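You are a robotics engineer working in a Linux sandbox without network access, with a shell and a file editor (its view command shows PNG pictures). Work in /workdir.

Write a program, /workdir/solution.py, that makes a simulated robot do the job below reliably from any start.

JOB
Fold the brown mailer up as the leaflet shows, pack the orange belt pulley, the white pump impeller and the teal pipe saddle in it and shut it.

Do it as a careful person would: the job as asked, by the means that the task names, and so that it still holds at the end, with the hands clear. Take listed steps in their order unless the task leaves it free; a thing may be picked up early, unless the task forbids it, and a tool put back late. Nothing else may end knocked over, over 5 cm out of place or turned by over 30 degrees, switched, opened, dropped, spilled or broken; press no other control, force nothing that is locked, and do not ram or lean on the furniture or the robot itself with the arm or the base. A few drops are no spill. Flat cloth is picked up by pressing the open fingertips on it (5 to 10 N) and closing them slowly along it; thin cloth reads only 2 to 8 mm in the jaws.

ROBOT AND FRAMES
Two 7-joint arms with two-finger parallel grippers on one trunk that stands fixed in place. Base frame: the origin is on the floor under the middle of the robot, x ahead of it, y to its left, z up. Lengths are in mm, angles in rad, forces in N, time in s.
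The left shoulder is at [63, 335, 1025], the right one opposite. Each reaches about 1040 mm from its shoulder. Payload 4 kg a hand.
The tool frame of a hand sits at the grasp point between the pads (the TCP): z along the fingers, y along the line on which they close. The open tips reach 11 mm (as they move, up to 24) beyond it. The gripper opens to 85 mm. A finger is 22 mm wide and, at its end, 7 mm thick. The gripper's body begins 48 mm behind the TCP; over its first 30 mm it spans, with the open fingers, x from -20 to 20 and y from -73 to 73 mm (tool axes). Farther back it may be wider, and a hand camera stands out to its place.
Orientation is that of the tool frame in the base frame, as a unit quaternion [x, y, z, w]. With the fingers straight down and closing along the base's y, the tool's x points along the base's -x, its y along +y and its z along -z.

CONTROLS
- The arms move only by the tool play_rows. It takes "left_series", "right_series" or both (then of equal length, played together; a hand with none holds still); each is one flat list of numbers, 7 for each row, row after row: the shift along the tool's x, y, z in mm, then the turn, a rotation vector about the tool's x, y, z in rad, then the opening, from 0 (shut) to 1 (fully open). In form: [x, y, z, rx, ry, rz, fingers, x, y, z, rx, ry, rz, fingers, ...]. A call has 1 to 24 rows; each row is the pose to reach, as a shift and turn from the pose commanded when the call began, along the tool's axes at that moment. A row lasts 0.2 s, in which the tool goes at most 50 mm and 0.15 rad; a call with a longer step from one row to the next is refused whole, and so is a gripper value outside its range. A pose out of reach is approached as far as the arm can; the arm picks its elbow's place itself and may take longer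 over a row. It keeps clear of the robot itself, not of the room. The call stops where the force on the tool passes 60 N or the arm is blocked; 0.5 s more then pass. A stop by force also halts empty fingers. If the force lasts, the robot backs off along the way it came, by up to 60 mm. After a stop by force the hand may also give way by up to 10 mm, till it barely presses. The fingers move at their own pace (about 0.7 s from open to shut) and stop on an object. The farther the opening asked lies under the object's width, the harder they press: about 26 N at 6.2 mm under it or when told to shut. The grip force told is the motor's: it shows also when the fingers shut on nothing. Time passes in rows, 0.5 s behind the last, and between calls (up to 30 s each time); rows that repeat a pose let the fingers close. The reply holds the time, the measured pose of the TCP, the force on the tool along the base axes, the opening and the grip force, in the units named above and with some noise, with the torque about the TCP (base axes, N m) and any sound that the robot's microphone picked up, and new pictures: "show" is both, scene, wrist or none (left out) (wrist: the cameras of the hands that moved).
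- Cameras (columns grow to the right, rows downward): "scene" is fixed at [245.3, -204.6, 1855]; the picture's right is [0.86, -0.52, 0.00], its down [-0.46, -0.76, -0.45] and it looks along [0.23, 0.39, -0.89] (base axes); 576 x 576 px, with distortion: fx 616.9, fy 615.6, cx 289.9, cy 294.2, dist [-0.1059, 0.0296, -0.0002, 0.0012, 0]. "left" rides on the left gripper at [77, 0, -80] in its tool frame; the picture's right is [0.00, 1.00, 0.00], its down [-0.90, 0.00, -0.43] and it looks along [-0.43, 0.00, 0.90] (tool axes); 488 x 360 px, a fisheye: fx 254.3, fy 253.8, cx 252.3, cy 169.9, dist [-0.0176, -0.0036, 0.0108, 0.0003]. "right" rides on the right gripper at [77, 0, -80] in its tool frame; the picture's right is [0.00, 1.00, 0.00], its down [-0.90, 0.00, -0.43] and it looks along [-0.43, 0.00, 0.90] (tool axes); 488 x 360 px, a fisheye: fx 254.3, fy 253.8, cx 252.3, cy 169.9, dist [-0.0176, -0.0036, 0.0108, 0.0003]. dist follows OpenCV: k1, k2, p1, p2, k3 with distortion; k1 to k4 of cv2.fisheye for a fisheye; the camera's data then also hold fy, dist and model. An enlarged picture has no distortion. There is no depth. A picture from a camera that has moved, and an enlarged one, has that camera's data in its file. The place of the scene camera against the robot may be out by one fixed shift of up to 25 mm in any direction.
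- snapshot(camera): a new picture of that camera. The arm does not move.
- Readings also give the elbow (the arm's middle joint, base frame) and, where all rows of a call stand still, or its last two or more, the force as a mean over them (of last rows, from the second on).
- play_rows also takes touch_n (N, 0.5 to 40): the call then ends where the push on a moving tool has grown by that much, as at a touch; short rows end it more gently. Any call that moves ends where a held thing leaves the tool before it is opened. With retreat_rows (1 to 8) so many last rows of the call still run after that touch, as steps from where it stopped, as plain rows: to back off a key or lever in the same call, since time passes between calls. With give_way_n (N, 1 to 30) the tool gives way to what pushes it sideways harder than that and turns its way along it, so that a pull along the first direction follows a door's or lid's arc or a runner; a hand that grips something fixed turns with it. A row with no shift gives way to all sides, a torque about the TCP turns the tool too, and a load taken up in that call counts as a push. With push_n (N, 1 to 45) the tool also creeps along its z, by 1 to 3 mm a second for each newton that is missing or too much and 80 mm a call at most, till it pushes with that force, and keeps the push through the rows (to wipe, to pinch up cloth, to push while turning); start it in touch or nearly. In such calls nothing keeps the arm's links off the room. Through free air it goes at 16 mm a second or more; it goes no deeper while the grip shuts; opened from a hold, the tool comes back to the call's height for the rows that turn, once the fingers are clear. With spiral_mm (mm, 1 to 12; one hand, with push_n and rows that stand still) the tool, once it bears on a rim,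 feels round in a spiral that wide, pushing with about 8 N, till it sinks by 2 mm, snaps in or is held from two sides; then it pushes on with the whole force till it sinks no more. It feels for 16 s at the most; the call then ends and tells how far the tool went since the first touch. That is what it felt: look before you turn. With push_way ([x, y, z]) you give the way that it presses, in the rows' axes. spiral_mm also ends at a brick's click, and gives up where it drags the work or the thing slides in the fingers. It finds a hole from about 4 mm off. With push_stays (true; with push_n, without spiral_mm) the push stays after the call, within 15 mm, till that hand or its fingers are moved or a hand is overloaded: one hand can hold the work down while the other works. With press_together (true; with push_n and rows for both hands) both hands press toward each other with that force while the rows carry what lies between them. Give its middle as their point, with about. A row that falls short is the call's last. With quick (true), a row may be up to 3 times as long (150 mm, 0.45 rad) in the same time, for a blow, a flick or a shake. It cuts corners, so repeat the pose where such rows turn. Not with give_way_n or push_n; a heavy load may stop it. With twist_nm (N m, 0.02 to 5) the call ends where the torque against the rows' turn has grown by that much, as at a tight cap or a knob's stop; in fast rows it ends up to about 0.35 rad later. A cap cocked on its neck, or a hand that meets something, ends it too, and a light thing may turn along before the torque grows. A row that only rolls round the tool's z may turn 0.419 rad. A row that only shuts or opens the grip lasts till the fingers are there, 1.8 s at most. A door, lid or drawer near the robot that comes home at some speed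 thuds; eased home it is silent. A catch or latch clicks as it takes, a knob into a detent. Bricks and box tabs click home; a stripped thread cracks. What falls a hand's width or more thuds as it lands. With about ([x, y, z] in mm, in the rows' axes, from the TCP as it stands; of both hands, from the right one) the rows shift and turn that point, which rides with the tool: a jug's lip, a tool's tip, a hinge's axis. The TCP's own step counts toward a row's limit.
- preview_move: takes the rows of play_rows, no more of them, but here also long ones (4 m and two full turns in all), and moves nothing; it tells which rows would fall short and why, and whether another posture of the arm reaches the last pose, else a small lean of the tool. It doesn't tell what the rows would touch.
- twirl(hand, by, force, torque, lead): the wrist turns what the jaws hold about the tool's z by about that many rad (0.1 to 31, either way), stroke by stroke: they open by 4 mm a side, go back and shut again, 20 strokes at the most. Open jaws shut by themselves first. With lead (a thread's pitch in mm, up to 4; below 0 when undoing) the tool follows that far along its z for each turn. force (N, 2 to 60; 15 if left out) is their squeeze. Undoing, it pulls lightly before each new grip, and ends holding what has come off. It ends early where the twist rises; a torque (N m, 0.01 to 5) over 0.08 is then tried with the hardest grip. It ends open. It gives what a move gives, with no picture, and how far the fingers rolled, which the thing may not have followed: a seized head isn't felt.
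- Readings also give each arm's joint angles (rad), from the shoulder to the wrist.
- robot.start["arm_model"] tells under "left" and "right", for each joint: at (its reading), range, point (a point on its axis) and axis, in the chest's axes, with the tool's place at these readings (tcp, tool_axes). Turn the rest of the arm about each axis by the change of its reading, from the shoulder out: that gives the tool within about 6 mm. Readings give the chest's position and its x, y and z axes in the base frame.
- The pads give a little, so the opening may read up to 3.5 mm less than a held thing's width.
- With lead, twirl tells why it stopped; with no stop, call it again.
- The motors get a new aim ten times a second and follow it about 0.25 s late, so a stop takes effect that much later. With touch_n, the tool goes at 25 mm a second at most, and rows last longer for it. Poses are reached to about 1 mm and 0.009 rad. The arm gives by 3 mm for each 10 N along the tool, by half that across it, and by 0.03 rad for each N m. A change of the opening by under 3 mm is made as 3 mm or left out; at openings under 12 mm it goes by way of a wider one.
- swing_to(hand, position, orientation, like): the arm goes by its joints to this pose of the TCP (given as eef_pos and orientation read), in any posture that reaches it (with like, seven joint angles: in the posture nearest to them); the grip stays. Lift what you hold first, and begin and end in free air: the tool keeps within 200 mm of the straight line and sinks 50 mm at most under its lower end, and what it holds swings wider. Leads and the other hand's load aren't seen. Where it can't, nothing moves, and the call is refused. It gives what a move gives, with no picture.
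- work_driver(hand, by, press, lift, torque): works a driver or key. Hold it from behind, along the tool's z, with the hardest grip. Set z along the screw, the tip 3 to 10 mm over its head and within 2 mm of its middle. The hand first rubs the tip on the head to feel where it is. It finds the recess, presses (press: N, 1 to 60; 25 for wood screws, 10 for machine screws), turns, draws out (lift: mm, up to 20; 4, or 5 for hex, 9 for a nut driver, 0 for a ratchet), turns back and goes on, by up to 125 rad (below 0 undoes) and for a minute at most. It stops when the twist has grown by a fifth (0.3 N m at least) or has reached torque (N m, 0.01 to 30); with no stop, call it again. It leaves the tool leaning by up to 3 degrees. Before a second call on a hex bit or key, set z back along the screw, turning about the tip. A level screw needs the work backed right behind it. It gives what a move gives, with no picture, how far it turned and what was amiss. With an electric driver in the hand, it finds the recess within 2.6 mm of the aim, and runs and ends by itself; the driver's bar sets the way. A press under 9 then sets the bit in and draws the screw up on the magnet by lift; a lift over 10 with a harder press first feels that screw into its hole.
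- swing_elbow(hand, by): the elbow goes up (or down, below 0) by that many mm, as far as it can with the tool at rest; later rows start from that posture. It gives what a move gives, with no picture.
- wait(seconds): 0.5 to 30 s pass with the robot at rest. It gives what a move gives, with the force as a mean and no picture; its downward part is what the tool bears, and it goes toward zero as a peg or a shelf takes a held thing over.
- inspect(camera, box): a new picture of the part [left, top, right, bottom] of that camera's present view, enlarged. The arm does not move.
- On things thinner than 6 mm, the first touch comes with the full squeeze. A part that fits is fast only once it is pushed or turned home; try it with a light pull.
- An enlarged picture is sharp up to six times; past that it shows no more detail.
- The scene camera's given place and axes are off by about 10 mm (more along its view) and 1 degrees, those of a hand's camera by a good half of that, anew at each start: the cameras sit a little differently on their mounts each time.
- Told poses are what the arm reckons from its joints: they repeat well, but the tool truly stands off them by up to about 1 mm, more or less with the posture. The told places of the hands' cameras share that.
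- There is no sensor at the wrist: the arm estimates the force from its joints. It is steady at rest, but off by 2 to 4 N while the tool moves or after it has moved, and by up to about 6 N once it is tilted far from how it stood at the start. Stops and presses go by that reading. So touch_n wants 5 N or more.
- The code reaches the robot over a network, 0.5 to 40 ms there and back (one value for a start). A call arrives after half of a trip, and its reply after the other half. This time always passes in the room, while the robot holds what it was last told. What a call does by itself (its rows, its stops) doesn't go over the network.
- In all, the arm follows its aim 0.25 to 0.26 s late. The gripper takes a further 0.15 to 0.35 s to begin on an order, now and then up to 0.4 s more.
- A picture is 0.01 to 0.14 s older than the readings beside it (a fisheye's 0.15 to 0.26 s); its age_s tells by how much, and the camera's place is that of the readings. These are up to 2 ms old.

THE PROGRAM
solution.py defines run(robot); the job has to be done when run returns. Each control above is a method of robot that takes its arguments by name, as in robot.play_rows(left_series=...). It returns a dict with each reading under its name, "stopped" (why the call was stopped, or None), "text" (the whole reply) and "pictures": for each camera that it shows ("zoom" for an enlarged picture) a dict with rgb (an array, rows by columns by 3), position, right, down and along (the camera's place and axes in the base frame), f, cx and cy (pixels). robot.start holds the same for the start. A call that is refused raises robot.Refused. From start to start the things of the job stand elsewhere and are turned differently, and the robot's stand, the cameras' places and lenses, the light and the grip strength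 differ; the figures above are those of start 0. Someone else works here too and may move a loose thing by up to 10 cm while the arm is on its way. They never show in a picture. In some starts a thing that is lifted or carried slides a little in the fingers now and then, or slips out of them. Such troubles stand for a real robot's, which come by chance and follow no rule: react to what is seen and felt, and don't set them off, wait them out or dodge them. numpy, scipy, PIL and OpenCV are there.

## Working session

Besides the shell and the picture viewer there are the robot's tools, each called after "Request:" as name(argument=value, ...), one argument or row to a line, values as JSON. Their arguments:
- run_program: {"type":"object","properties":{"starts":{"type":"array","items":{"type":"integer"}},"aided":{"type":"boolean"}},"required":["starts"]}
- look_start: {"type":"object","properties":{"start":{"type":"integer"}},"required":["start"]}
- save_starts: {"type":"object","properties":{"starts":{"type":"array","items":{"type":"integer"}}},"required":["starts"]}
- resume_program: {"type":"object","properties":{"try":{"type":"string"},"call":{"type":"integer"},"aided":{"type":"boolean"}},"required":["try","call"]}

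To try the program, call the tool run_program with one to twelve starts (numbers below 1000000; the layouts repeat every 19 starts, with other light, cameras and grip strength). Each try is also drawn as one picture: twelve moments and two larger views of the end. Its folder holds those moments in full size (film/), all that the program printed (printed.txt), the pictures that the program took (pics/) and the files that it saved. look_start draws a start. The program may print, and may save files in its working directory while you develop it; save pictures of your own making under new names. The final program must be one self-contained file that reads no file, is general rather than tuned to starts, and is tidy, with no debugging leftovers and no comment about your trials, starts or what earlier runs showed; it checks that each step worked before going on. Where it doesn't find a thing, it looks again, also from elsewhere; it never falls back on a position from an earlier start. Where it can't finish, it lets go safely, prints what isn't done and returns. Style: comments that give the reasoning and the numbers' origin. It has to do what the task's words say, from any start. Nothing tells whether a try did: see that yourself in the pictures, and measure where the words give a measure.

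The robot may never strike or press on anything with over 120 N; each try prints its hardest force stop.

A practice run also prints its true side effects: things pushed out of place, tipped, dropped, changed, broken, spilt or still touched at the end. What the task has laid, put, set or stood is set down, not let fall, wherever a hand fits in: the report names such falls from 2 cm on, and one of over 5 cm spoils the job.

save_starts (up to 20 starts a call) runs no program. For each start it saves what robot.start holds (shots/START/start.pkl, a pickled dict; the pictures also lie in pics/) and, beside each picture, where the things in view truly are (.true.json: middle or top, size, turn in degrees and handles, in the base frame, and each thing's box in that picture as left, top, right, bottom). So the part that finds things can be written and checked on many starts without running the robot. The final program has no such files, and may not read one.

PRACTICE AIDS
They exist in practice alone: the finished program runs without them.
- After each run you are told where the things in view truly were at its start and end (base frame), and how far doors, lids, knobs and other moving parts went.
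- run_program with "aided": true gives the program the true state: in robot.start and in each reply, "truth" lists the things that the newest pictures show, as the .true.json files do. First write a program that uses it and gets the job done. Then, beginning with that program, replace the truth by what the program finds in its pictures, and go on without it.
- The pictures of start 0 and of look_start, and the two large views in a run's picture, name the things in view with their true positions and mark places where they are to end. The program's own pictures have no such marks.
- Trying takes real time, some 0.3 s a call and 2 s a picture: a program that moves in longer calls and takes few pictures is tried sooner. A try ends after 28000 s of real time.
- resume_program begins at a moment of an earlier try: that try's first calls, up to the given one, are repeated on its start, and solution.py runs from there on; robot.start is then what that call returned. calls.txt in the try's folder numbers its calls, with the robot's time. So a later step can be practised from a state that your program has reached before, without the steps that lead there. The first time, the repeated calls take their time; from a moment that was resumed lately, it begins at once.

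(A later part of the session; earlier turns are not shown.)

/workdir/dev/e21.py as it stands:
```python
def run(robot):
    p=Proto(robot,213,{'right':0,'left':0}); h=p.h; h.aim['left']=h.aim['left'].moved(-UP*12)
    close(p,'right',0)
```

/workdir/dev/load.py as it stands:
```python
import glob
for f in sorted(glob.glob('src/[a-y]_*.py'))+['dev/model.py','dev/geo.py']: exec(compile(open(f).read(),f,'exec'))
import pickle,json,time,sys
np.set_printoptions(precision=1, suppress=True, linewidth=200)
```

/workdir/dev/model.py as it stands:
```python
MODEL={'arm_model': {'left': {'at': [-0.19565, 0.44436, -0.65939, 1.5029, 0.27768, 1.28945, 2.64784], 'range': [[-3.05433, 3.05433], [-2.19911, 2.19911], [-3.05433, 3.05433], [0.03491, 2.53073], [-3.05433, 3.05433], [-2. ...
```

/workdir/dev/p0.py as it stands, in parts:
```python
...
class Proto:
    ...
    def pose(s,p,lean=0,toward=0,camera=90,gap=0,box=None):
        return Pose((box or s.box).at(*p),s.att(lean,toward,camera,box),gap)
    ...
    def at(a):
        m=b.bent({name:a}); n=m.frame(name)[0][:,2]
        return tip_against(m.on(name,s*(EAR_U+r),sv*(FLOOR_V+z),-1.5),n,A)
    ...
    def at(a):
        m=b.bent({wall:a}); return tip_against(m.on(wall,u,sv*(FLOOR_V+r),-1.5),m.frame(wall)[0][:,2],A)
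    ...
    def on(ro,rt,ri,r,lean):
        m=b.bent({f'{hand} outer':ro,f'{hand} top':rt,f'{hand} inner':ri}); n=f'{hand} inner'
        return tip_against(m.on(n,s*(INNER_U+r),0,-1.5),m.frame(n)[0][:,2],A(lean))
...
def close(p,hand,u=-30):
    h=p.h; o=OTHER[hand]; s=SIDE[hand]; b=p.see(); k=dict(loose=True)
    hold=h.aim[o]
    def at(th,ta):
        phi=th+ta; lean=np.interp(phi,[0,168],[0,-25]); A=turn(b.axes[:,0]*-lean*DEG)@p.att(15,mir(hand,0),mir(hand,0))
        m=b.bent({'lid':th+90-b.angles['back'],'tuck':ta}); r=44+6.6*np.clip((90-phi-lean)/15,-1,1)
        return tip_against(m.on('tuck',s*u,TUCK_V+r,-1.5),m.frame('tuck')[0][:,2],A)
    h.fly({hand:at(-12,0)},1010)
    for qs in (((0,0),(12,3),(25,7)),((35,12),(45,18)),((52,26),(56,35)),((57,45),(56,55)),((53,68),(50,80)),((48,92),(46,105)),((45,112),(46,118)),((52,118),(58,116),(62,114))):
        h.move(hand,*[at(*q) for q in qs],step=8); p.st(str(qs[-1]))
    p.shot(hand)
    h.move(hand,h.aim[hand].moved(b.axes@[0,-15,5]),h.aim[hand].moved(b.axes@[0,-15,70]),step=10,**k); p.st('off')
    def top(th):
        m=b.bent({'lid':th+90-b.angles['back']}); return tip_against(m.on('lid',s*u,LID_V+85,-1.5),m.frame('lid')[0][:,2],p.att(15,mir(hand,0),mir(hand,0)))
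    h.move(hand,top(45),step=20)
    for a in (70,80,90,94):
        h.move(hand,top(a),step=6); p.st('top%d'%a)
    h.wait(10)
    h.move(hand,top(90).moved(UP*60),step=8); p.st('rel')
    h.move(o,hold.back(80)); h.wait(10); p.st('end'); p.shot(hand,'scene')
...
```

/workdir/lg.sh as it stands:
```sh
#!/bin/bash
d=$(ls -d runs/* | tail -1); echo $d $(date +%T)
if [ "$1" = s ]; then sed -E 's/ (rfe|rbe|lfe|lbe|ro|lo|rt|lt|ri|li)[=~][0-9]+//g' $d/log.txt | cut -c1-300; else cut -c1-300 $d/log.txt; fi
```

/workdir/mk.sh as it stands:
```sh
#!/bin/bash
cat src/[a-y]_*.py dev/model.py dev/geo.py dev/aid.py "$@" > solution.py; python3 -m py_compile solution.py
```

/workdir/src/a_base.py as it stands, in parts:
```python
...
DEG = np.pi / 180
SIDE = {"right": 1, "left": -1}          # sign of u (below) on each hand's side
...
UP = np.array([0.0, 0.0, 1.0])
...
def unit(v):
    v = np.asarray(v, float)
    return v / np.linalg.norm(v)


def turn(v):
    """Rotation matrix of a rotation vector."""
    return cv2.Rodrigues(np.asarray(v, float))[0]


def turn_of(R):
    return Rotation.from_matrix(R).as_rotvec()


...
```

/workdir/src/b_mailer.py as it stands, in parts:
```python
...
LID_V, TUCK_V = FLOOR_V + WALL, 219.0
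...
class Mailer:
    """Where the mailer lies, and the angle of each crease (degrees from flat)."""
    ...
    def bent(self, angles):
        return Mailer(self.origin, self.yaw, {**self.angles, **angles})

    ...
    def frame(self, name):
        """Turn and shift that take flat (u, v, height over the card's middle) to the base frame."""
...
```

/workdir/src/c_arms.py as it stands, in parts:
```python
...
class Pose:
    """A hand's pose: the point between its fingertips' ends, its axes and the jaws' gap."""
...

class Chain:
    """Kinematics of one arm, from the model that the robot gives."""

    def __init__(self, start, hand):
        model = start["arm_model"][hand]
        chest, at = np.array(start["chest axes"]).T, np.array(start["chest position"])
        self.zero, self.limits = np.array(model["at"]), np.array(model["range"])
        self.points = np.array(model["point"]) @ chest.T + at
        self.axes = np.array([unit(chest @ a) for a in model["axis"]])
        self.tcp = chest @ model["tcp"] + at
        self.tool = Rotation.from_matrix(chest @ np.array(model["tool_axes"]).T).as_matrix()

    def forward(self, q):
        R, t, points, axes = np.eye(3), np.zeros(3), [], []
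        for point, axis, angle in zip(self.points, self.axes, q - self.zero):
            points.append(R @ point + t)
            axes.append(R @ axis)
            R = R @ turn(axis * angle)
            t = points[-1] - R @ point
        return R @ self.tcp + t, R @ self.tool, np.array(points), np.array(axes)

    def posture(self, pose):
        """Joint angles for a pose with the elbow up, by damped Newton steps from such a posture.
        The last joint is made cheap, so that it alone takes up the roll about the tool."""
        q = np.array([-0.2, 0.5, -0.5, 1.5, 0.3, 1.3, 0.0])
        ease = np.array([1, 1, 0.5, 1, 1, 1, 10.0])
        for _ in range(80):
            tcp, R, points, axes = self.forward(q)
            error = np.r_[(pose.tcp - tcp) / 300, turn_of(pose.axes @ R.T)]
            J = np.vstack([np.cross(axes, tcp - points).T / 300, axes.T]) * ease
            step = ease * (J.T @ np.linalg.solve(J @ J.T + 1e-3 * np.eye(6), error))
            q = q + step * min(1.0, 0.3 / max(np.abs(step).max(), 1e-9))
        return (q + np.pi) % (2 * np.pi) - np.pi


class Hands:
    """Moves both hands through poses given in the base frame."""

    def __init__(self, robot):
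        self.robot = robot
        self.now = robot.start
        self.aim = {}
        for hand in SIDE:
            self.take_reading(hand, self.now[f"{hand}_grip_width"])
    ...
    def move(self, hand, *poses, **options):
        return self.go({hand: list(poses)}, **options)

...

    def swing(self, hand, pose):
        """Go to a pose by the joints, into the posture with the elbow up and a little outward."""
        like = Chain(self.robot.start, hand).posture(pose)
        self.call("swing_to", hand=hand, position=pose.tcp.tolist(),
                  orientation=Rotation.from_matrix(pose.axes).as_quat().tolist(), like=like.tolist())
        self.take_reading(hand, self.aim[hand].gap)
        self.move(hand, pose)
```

```bash
cd /workdir && ./lg.sh s
```

```text
runs/050_start15 04:02:14
   #213 taken
#215 (25, 7) | front=90 back=91 lid=25 tuck=5 rw=100 lw=102 | [446, 156, 741] -91 0 | R[-4,-8,205] f[2,-1,-2] g0 L[-95,2,65] f[-3,-1,32] g0 | hh48 q0.55l4 el1307
#216 (45, 18) | front=90 back=91 lid=48 tuck=5 rw=100 lw=102 | [446, 156, 741] -91 0 | R[-9,-57,167] f[-1,1,0] g0 L[-95,2,65] f[-3,-1,32] g0 | hh64 q0.44r7 el1307
#217 (56, 35) | front=90 back=91 lid=65 tuck=4 rw=100 lw=102 | [446, 156, 741] -91 0 | R[-10,-76,129] f[-1,0,1] g0 L[-95,2,65] f[-3,-1,32] g0 | hh71 q0.29r7 el1307
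#218 (56, 55) | front=90 back=91 lid=71 tuck=4 rw=100 lw=102 | [446, 156, 741] -91 0 | R[-10,-74,113] f[-2,0,0] g0 L[-95,2,65] f[-3,-1,31] g0 | hh72 q0.29r7 el1307
#219 (50, 80) | front=90 back=91 lid=72 tuck=3 rw=100 lw=102 | [446, 156, 741] -91 0 | R[-10,-62,110] f[-3,-1,-1] g0 L[-95,2,65] f[-3,-1,32] g0 | hh69 q0.31r7 el1307
#220 (46, 105) | front=90 back=91 lid=73 tuck=2 rw=100 lw=102 | [446, 156, 741] -91 0 | R[-7,-48,105] f[-3,-1,-3] g0 L[-95,2,65] f[-3,-1,32] g0 | hh68 q0.33r7 el1307
#221 (46, 118) | front=90 back=91 lid=74 tuck=2 rw=100 lw=102 | [446, 156, 741] -91 0 | R[-6,-41,102] f[-2,-1,0] g0 L[-95,2,65] f[-3,-1,32] g0 | hh69 q0.31r7 el1307
#222 (62, 114) | front=90 back~91 lid=88 rw=100 lw=102 | [446, 156, 741] -91 0 | R[-4,-49,77] f[0,-1,-1] g0 L[-95,2,65] f[-3,-1,32] g0 | hh77 q0.35r7 el1307
#224 off | front=90 back=91 lid=58 rw=100 lw=102 | [446, 155, 741] -91 0 | R[-5,-62,146] f[-3,-1,-2] g0 L[-96,2,64] f[-3,-1,32] g0 | hh77 q0.36r7 el1307
#226 top70 | front=90 back=91 lid=69 rw=100 lw=101 | [446, 155, 741] -91 0 | R[-10,-21,101] f[0,-2,0] g0 L[-96,2,64] f[-3,-1,31] g0 | hh47 q0.55l4 el1307
#227 top80 | front=90 back=91 lid=80 rw=100 lw=101 | [446, 155, 741] -91 0 | R[-11,-28,88] f[-1,0,0] g0 L[-96,2,64] f[-3,-1,31] g0 | hh42 q0.55l4 el1307
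#228 top90 | front=90 back=91 lid=88 rw=100 lw=101 | [446, 155, 741] -91 0 | R[-10,-33,75] f[-1,0,4] g0 L[-96,2,64] f[-3,-1,31] g0 | hh40 q0.55l4 el1307
#229 top94 | front=90 back=91 lid=88 rw=100 lw=101 | [446, 155, 741] -91 0 | R[-10,-33,75] f[2,0,11] g0 L[-96,2,64] f[-3,-1,31] g0 | hh40 q0.55l4 el1307
#231 rel | front=90 back=91 lid=56 rw=100 lw=101 | [446, 155, 741] -91 0 | R[-10,-33,133] f[-1,-2,-3] g0 L[-96,2,64] f[-3,-1,31] g0 | hh40 q0.55l4 el1307
#233 end | front=90 back=91 lid=56 rw=100 lw=101 | [446, 155, 741] -91 0 | R[-10,-33,132] f[-1,-2,-2] g0 L[-135,-1,121] f[2,0,-1] g0 | hh71 q0.62l4 el1337
```

```bash
cd /workdir
python3 - <<'EOF'
s=open('dev/p0.py').read()
a=s.index("    for qs in (((0,0),(12,3),(25,7))")
b=s.index("        h.move(hand,*[at(*q) for q in qs],step=8)")
s=s[:a]+"    for qs in (((0,0),(12,3),(25,5),(38,5),(50,5),(62,5),(75,5),(88,5)),((88,20),(87,40)),((86,55),(85,65)),((76,66),),((66,72),),((56,82),),((48,95),),((43,108),(43,118)),((50,118),(57,116),(62,114))):\n"+s[b:]
open('dev/p0.py','w').write(s)
EOF
./mk.sh dev/p0.py dev/e21.py
```

```text
(no output)
```

Request:
resume_program(
  try="runs/049_start15",
  call=213,
  aided=true,
)

```text
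start 15: the program ran to its end; ended at 621 s after 24 calls; force stops 0; side effects: parcel flap is still touched; picture: runs/051_start15/film.png
truly, at the start (base frame, mm): brown mailer middle [479.0, 160.0, 741.0], turned -87.0 degrees; orange belt pulley middle [561.0, -141.0, 752.0], turned -89.0 degrees; brown mailer inside top [483.0, 160.0, 743.0], turned -87.0 degrees; white pump impeller middle [631.0, -139.0, 752.0], turned -89.0 degrees; teal pipe saddle middle [701.0, -137.0, 752.0], turned -89.0 degrees; brown mailer left outer wall middle [472.0, 282.0, 741.0], turned to -0.0 degrees (shut 90.0, open 0.0); brown mailer left back ear middle [556.0, 272.0, 741.0], turned to 0.0 degrees (shut 90.0, open 0.0); brown mailer back wall middle [564.0, 165.0, 741.0], turned to -0.0 degrees (shut 90.0, open 0.0); brown mailer left wall top middle [469.0, 320.0, 741.0], turned to -0.0 degrees (shut 90.0, open 0.0); brown mailer left front ear middle [389.0, 262.0, 741.0], turned to -0.0 degrees (shut 90.0, open 0.0); brown mailer front wall middle [394.0, 155.0, 741.0], turned to 0.0 degrees (shut 90.0, open 0.0); grey order tray middle [631.0, -139.0, 744.0], turned -89.0 degrees; brown mailer left inner wall middle [467.0, 356.0, 741.0], turned to -0.0 degrees (shut 90.0, open 0.0); brown mailer right inner wall middle [491.0, -36.0, 741.0], turned to -0.0 degrees (shut 90.0, open 0.0); brown mailer left lid wing middle [642.0, 272.0, 741.0], turned to 0.0 degrees (shut 90.0, open 0.0); brown mailer lid middle [648.0, 170.0, 741.0], turned to -0.0 degrees (shut 90.0, open 0.0)
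truly, at the end (base frame, mm): brown mailer middle [448.0, 153.0, 741.0], turned -90.0 degrees; orange belt pulley middle [561.0, -141.0, 752.0], turned -89.0 degrees; brown mailer inside top [452.0, 154.0, 743.0], turned -90.0 degrees; white pump impeller middle [631.0, -139.0, 752.0], turned -89.0 degrees; teal pipe saddle middle [701.0, -137.0, 752.0], turned -89.0 degrees; brown mailer tuck flap middle [387.0, 153.0, 875.0], turned to 17.1 degrees (shut 90.0, open 0.0); brown mailer lid middle [457.0, 154.0, 838.0], turned to 54.7 degrees (shut 90.0, open 0.0); brown mailer left wall top middle [448.0, 239.0, 809.0], turned to 93.6 degrees (shut 90.0, open 0.0); brown mailer left lid wing middle [444.0, 226.0, 817.0], turned to 101.4 degrees (shut 90.0, open 0.0); brown mailer right lid wing middle [444.0, 81.0, 817.0], turned to 100.3 degrees (shut 90.0, open 0.0); brown mailer left outer wall middle [448.0, 242.0, 776.0], turned to 89.6 degrees (shut 90.0, open 0.0); brown mailer front wall middle [397.0, 153.0, 775.0], turned to 90.7 degrees (shut 90.0, open 0.0); brown mailer left inner wall middle [448.0, 235.0, 776.0], turned to 85.7 degrees (shut 90.0, open 0.0); brown mailer right wall top middle [448.0, 68.0, 809.0], turned to 92.7 degrees (shut 90.0, open 0.0); brown mailer back wall middle [499.0, 154.0, 776.0], turned to 91.0 degrees (shut 90.0, open 0.0); brown mailer right front ear middle [420.0, 68.0, 774.0], turned to 89.5 degrees (shut 90.0, open 0.0)
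truly, parts that move: brown mailer left outer wall turns from 90 (shut) to 0 (open) degrees: -0 at the start, -0 to 90.4 on the way, 89.6 at the end; brown mailer left back ear turns from 90 (shut) to 0 (open) degrees: 0 at the start, 0 to 0 on the way, 0 at the end; brown mailer back wall turns from 90 (shut) to 0 (open) degrees: -0 at the start, -0 to 91.1 on the way, 91 at the end; brown mailer left wall top turns from 90 (shut) to 0 (open) degrees: -0 at the start, -0 to 94.1 on the way, 93.6 at the end; brown mailer left front ear turns from 90 (shut) to 0 (open) degrees: -0 at the start, -0 to 90.2 on the way, 90.2 at the end; brown mailer front wall turns from 90 (shut) to 0 (open) degrees: 0 at the start, 0 to 91.2 on the way, 90.7 at the end; brown mailer left inner wall turns from 90 (shut) to 0 (open) degrees: -0 at the start, -0 to 85.7 on the way, 85.7 at the end; brown mailer right inner wall turns from 90 (shut) to 0 (open) degrees: -0 at the start, -0 to 86.7 on the way, 86.7 at the end
```

```bash
cd /workdir && ./lg.sh s
```

```text
runs/051_start15 04:05:29
   #213 taken
#216 (88, 5) | front=90 back=91 lid=87 tuck=4 rw=100 lw=102 | [446, 156, 741] -91 0 | R[-10,-94,76] f[-1,-2,0] g0 L[-95,2,65] f[-3,-1,32] g0 | hh65 q0.32r7 el1307
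#217 (87, 40) | front=91 back=91 lid=87 tuck=31 rw=100 lw=102 | [446, 156, 741] -91 0 | R[-10,-88,56] f[-1,-3,4] g0 L[-95,2,65] f[-3,-1,32] g0 | hh92 q0.36r7 el1307
#218 (85, 65) | front=91 back~91 lid=86 tuck=50 rw=100 lw=102 | [447, 155, 741] -91 0 | R[-11,-80,48] f[-3,-6,3] g0 L[-96,1,65] f[-2,0,31] g0 | hh95 q0.41r7 el1307
#219 (76, 66) | front=91 back~91 lid=87 tuck=29 rw=100 lw=102 | [449, 154, 741] -90 0 | R[-11,-79,64] f[-2,-2,-2] g0 L[-97,1,64] f[-2,0,30] g0 | hh86 q0.42r7 el1307
#220 (66, 72) | front=91 back~91 lid=80 tuck=26 rw=100 lw=102 | [449, 154, 741] -90 0 | R[-12,-76,82] f[0,-2,-1] g0 L[-97,1,64] f[-2,0,30] g0 | hh79 q0.44r7 el1307
#221 (56, 82) | front=91 back=91 lid=74 tuck=25 rw=100 lw=102 | [449, 154, 741] -90 0 | R[-12,-67,98] f[-1,-3,-3] g0 L[-97,1,64] f[-2,0,30] g0 | hh72 q0.46r7 el1307
#222 (48, 95) | front=91 back=91 lid=70 tuck=24 rw=100 lw=102 | [449, 154, 741] -90 0 | R[-11,-56,106] f[-1,-4,-2] g0 L[-97,1,64] f[-2,0,30] g0 | hh69 q0.48r7 el1307
#223 (43, 118) | front=91 back=91 lid=72 tuck=22 rw=100 lw=102 | [449, 154, 741] -90 0 | R[-10,-40,106] f[-1,-2,-2] g0 L[-97,1,64] f[-2,0,29] g0 | hh66 q0.47r7 el1307
#224 (62, 114) | front=91 back~91 lid=88 tuck=22 rw=100 lw=102 | [449, 154, 741] -90 0 | R[-7,-51,76] f[-2,-1,-1] g0 L[-97,1,64] f[-2,0,29] g0 | hh76 q0.44r7 el1307
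#226 off | front=91 back=91 lid=52 tuck=22 rw=100 lw=101 | [449, 154, 741] -90 0 | R[-7,-66,146] f[-2,-1,-3] g0 L[-97,1,64] f[-2,0,29] g0 | hh77 q0.41r7 el1307
#228 top70 | front=91 back=91 lid=70 tuck=22 rw=100 lw=101 | [449, 154, 741] -90 0 | R[-12,-25,101] f[-1,0,-1] g0 L[-97,1,64] f[-2,0,29] g0 | hh47 q0.55l4 el1307
#229 top80 | front=91 back=91 lid=79 tuck=22 rw=100 lw=101 | [449, 154, 741] -90 0 | R[-12,-31,88] f[0,-1,1] g0 L[-97,1,64] f[-2,0,29] g0 | hh42 q0.55l4 el1307
#230 top90 | front=91 back=91 lid=88 tuck=21 rw=100 lw=101 | [449, 154, 741] -90 0 | R[-12,-35,76] f[-1,-1,3] g0 L[-97,1,64] f[-2,0,29] g0 | hh39 q0.55l4 el1307
#231 top94 | front=91 back=91 lid=88 tuck=18 rw=100 lw=101 | [449, 154, 741] -90 0 | R[-12,-35,76] f[0,1,11] g0 L[-97,1,64] f[-2,0,29] g0 | hh39 q0.55l4 el1307
#233 rel | front=91 back=91 lid=54 tuck=17 rw=100 lw=101 | [448, 154, 741] -90 0 | R[-13,-36,134] f[-1,-3,0] g0 L[-97,2,64] f[-2,0,29] g0 | hh40 q0.55l4 el1307
#235 end | front=91 back=91 lid=55 tuck=17 rw=100 lw=101 | [448, 153, 741] -90 0 | R[-14,-35,133] f[-1,-3,-1] g0 L[-137,-1,120] f[2,0,-1] g0 | hh70 q0.62l4 el1337
```

```bash
cd /workdir
python3 - <<'EOF'
s=open('src/c_arms.py').read()
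a=s.index('class Chain:'); b=s.index('class Hands:')
s=s[:a]+'''class Chain:
    """Kinematics of one arm, from the model that the robot gives."""

    def __init__(self, start, hand):
        model = start["arm_model"][hand]
        chest, at = np.array(start["chest axes"]).T, np.array(start["chest position"])
        self.side = SIDE[hand]
        self.zero = np.array(model["at"])
        self.points = np.array(model["point"]) @ chest.T + at
        self.axes = np.array([unit(chest @ a) for a in model["axis"]])
        self.tcp = chest @ model["tcp"] + at
        self.tool = Rotation.from_matrix(chest @ np.array(model["tool_axes"]).T).as_matrix()

    def posture(self, pose, swivel):
        """Joint angles for a pose, with the elbow swivelled outward from the top by so many
        degrees. Each pair of joints points one link: upper arm, forearm, hand."""
        shoulder, elbow, wrist = self.points[1::2]
        upper, fore, hand = (np.linalg.norm(v) for v in (elbow - shoulder, wrist - elbow, self.tcp - wrist))
        reach = pose.tcp - hand * pose.axes[:, 2] - shoulder
        distance, line = np.linalg.norm(reach), unit(reach)
        along = min(upper, (distance ** 2 + upper ** 2 - fore ** 2) / (2 * distance))
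        aside = turn(line * self.side * swivel * DEG) @ unit(UP - line * line[2])
        first = line * along + aside * np.sqrt(upper ** 2 - along ** 2)
        links = [(-self.axes[2], first), (-self.axes[4], reach - first), (self.tool[:, 2], pose.axes[:, 2])]
        links = [link for link in links for _ in range(2)] + [(self.tool[:, 0], pose.axes[:, 0])]
        R, turns = np.eye(3), []
        for axis, (link, goal) in zip(self.axes, links):
            a, b = np.cross(axis, link), np.cross(axis, R.T @ goal)
            turns.append(np.arctan2(axis @ np.cross(a, b), a @ b))
            R = R @ turn(axis * turns[-1])
        return (self.zero + turns + np.pi) % (2 * np.pi) - np.pi


'''+s[b:]
s=s.replace("def swing(self, hand, pose):","def swing(self, hand, pose, swivel=20.0):").replace(".posture(pose)",".posture(pose, swivel)")
open('src/c_arms.py','w').write(s)
EOF
cat >> dev/geo.py <<'EOF'
def forward(c,q):
    R,t,points=np.eye(3),np.zeros(3),[]
    for point,axis,angle in zip(c.points,c.axes,q-c.zero):
        points.append(R@point+t); R=R@turn(axis*angle); t=points[-1]-R@point
    return R@c.tcp+t,R@c.tool,np.array(points)
EOF
cat > dev/t1.py <<'EOF'
exec(open('dev/load.py').read())
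np.set_printoptions(precision=2)
b=Mailer([445,158,740],-90)
for hand,s in SIDE.items():
    c=Chain(MODEL,hand)
    for cam in (1,-1):
      for sw in (0,30):
        for ta in (0,125):
            R,t=b.bent({'back':90,'tuck':ta}).frame('tuck'); z=-s*b.axes[:,0]; x=cam*R[:,1]
            P=Pose(b.bent({'back':90,'tuck':ta}).on('tuck',s*48,TUCK_V+41),np.array([x,np.cross(z,x),z]).T)
            q=c.posture(P,sw); tcp,Rr,pts=forward(c,q); print(hand,cam,sw,ta,q,np.linalg.norm(tcp-P.tcp).round(),np.linalg.norm(turn_of(Rr.T@P.axes)).round(2),pts[3].round())
EOF
python3 dev/t1.py
```

```text
right 1 0 0 [ 0.25  1.01 -0.    1.83 -1.81  1.5   2.84] 6.0 0.0 [ 406. -247. 1250.]
right 1 0 125 [ 0.27  1.15 -0.    1.88 -1.84  1.54 -1.07] 6.0 0.0 [ 431. -233. 1198.]
right 1 30 0 [-0.13  1.11 -0.58  1.83 -1.59  1.03  2.9 ] 8.0 0.0 [ 431. -385. 1216.]
right 1 30 125 [-0.1   1.24 -0.53  1.88 -1.64  1.07 -0.99] 8.0 0.0 [ 454. -374. 1165.]
right -1 0 0 [ 0.25  1.01 -0.    1.83 -1.81  1.5  -0.3 ] 6.0 0.0 [ 406. -247. 1250.]
right -1 0 125 [ 0.27  1.15 -0.    1.88 -1.84  1.54  2.07] 6.0 0.0 [ 431. -233. 1198.]
right -1 30 0 [-0.13  1.11 -0.58  1.83 -1.59  1.03 -0.24] 8.0 0.0 [ 431. -385. 1216.]
right -1 30 125 [-0.1   1.24 -0.53  1.88 -1.64  1.07  2.16] 8.0 0.0 [ 454. -374. 1165.]
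left 1 0 0 [ 2.7   2.11  3.14  1.71 -1.98  1.41 -0.36] 979.0 0.0 [-260.  161.  810.]
left 1 0 125 [ 2.67  1.98  3.14  1.77 -2.03  1.47  1.99] 949.0 0.0 [-276.  140.  857.]
left 1 30 0 [ 2.34  2.01 -2.56  1.71 -2.26  1.79 -0.59] 975.0 0.0 [-195.   45.  848.]
left 1 30 125 [ 2.32  1.89 -2.61  1.77 -2.32  1.85  1.73] 945.0 0.0 [-201.   26.  895.]
left -1 0 0 [ 2.7   2.11  3.14  1.71 -1.98  1.41  2.78] 979.0 0.0 [-260.  161.  810.]
left -1 0 125 [ 2.67  1.98  3.14  1.77 -2.03  1.47 -1.15] 949.0 0.0 [-276.  140.  857.]
left -1 30 0 [ 2.34  2.01 -2.56  1.71 -2.26  1.79  2.55] 975.0 0.0 [-195.   45.  848.]
left -1 30 125 [ 2.32  1.89 -2.61  1.77 -2.32  1.85 -1.41] 945.0 0.0 [-201.   26.  895.]
```

```bash
cd /workdir && ls -la . src dev && cat src/a_base.py src/b_mailer.py
```

```text
.:
total 96
drwxr-xr-x  9 agent agent  4096 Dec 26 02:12 .
drwxr-xr-x 22 root  root   4096 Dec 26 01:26 ..
drwxr-xr-x  2 agent agent  4096 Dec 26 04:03 __pycache__
-rw-r--r--  1 agent agent   872 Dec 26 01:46 cat.py
drwxr-xr-x  2 agent agent  4096 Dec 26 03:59 dev
-rwxr-xr-x  1 agent agent   202 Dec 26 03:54 lg.sh
-rwxr-xr-x  1 agent agent   120 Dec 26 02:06 mk.sh
drwxr-xr-x  2 agent agent  4096 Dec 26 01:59 pics
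drwxr-xr-x 52 agent agent  4096 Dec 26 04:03 runs
drwxr-xr-x 21 agent agent  4096 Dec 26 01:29 shots
-rw-r--r--  1 agent agent 34718 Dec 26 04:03 solution.py
drwxr-xr-x  2 agent agent  4096 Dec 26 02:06 src
drwxr-xr-x  3 agent agent  4096 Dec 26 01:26 start0
-rw-r--r--  1 agent agent  1152 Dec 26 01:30 truth_tab.py

dev:
total 164
drwxr-xr-x 2 agent agent  4096 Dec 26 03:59 .
drwxr-xr-x 9 agent agent  4096 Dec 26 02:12 ..
-rw-r--r-- 1 agent agent  2688 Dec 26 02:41 aid.py
-rw-r--r-- 1 agent agent  1560 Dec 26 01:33 cam.py
-rw-r--r-- 1 agent agent  1317 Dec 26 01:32 e1.py
-rw-r--r-- 1 agent agent   852 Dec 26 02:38 e10.py
-rw-r--r-- 1 agent agent   276 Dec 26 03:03 e11.py
-rw-r--r-- 1 agent agent   277 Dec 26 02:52 e12.py
-rw-r--r-- 1 agent agent   159 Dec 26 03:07 e13.py
-rw-r--r-- 1 agent agent   863 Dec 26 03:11 e14.py
-rw-r--r-- 1 agent agent   442 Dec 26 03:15 e15.py
-rw-r--r-- 1 agent agent   604 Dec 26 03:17 e16.py
-rw-r--r-- 1 agent agent   435 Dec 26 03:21 e17.py
-rw-r--r-- 1 agent agent   127 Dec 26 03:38 e18.py
-rw-r--r-- 1 agent agent   402 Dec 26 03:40 e19.py
-rw-r--r-- 1 agent agent  1060 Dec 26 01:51 e2.py
-rw-r--r-- 1 agent agent   763 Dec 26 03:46 e20.py
-rw-r--r-- 1 agent agent   133 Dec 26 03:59 e21.py
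-rw-r--r-- 1 agent agent  1375 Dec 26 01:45 e3.py
-rw-r--r-- 1 agent agent  1031 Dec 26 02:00 e4.py
-rw-r--r-- 1 agent agent  1608 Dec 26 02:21 e5.py
-rw-r--r-- 1 agent agent  1253 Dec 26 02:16 e6.py
-rw-r--r-- 1 agent agent  1419 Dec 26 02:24 e7.py
-rw-r--r-- 1 agent agent   714 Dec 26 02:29 e8.py
-rw-r--r-- 1 agent agent   714 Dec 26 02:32 e9.py
-rw-r--r-- 1 agent agent  3351 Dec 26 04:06 geo.py
-rw-r--r-- 1 agent agent  2565 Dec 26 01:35 kin.py
-rw-r--r-- 1 agent agent  3758 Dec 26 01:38 lib0.py
-rw-r--r-- 1 agent agent   218 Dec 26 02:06 load.py
-rw-r--r-- 1 agent agent  1668 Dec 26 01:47 model.py
-rw-r--r-- 1 agent agent 13718 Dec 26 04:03 p0.py
-rw-r--r-- 1 agent agent   595 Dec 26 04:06 t1.py
-rw-r--r-- 1 agent agent   925 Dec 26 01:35 t2.py
-rw-r--r-- 1 agent agent   489 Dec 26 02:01 t3.py
-rw-r--r-- 1 agent agent   632 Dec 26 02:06 t4.py
-rw-r--r-- 1 agent agent   972 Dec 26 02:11 t5.py
-rw-r--r-- 1 agent agent   440 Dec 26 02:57 t6.py
-rw-r--r-- 1 agent agent  1859 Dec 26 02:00 x0.py

src:
total 28
drwxr-xr-x 2 agent agent 4096 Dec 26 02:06 .
drwxr-xr-x 9 agent agent 4096 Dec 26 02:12 ..
-rw-r--r-- 1 agent agent  838 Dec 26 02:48 a_base.py
-rw-r--r-- 1 agent agent 3754 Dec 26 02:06 b_mailer.py
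-rw-r--r-- 1 agent agent 8923 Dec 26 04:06 c_arms.py
import re

import cv2
import numpy as np
from scipy.spatial.transform import Rotation

DEG = np.pi / 180
SIDE = {"right": 1, "left": -1}          # sign of u (below) on each hand's side
OTHER = {"right": "left", "left": "right"}
UP = np.array([0.0, 0.0, 1.0])


class Trouble(Exception):
    """A step has not worked."""


def unit(v):
    v = np.asarray(v, float)
    return v / np.linalg.norm(v)


def turn(v):
    """Rotation matrix of a rotation vector."""
    return cv2.Rodrigues(np.asarray(v, float))[0]


def turn_of(R):
    return Rotation.from_matrix(R).as_rotvec()


def heading(deg):
    return np.array([np.cos(deg * DEG), np.sin(deg * DEG), 0.0])


def span(a, b, step):
    """Evenly spaced values from a to b, both included, at most step apart."""
    return np.linspace(a, b, max(2, int(np.ceil(abs(b - a) / step)) + 1))


# ---------------------------------------------------------------- the mailer
# Its own axes: u along the long side, v toward the lid, z up from the table,
# with the origin under the middle of the floor panel. All sizes were measured
# on the flat blank.

CARD = 3.0
FLOOR_U, FLOOR_V = 88.3, 51.5            # creases round the floor
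WALL = 68.0                              # crease to crease, all four walls
EAR_U, WING_U = 85.0, 77.0               # creases of the ears and the lid's wings
TOP_U, INNER_U = FLOOR_U + WALL, FLOOR_U + WALL + 7.0
LID_V, TUCK_V = FLOOR_V + WALL, 219.0


def both_sides(half):
    return half + [(-u, v) for u, v in half[::-1]]


def cut_panels():
    """name: (parent, point on the crease, its axis, outline on the flat blank)."""
    panels = {
        "floor": (None, None, None, both_sides([(FLOOR_U, -FLOOR_V), (FLOOR_U, FLOOR_V)])),
        "front": ("floor", (0, -FLOOR_V), (-1, 0), both_sides(
            [(4, -110), (9, -114), (11, -120), (86.5, -120), (86.5, -FLOOR_V)])),
        "back": ("floor", (0, FLOOR_V), (1, 0), both_sides([(86.5, FLOOR_V), (86.5, LID_V)])),
        "lid": ("back", (0, LID_V), (1, 0), both_sides([(78.5, LID_V), (78.5, TUCK_V)])),
        "tuck": ("lid", (0, TUCK_V), (1, 0), both_sides(
            [(73.5, TUCK_V), (73.5, 259), (70.5, 270), (62.5, 278), (51.5, 281)])),
    }
    ear = [(EAR_U, 53.5), (131, 53.5), (135, 57), (135, 100), (110, 115.5), (EAR_U, 116.5)]
    flaps = [
        ("front ear", "front", EAR_U, [(u, -v) for u, v in ear[::-1]]),
        ("back ear", "back", EAR_U, ear),
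        ("wing", "lid", WING_U, [(WING_U, 121), (86, 121.5), (100, 125.5), (113, 134),
                                 (126, 147), (138.5, 163.5), (138.5, 191), (WING_U, 213)]),
        ("outer", "floor", FLOOR_U, [(FLOOR_U, -52.5), (TOP_U, -52.5), (TOP_U, 52.5), (FLOOR_U, 52.5)]),
        ("top", "outer", TOP_U, [(TOP_U, -48), (INNER_U, -48), (INNER_U, 48), (TOP_U, 48)]),
        ("inner", "top", INNER_U, [(INNER_U, -48), (231, -45), (231, 45), (INNER_U, 48)]),
    ]
    for hand, s in SIDE.items():
        for name, parent, at, outline in flaps:
            if parent in ("outer", "top"):
                parent = f"{hand} {parent}"
            panels[f"{hand} {name}"] = (parent, (s * at, 0), (0, -s),
                                        [(s * u, v) for u, v in outline[::s]])
    return panels


PANELS = cut_panels()
CREASES = [name for name in PANELS if name != "floor"]


class Mailer:
    """Where the mailer lies, and the angle of each crease (degrees from flat)."""

    def __init__(self, origin, yaw, angles=None):
        self.origin = np.array(origin, float)
        self.yaw = float(yaw)
        self.angles = dict.fromkeys(CREASES, 0.0)
        self.angles.update(angles or {})
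        self.axes = turn(UP * yaw * DEG)

    def bent(self, angles):
        return Mailer(self.origin, self.yaw, {**self.angles, **angles})

    def at(self, u, v, z):
        return self.origin + self.axes @ np.array([u, v, z], float)

    def frame(self, name):
        """Turn and shift that take flat (u, v, height over the card's middle) to the base frame."""
        parent, point, axis, _ = PANELS[name]
        if parent is None:
            return self.axes, self.at(0, 0, CARD / 2)
        R, t = self.frame(parent)
        fold = turn(np.array([*axis, 0.0]) * self.angles[name] * DEG)
        point = np.array([*point, 0.0])
        return R @ fold, t + R @ (point - fold @ point)

    def on(self, name, u, v, height=0.0):
        R, t = self.frame(name)
        return t + R @ np.array([u, v, height], float)

    def outline(self, name, height=0.0):
        R, t = self.frame(name)
        return np.array([(u, v, height) for u, v in PANELS[name][3]]) @ R.T + t
```

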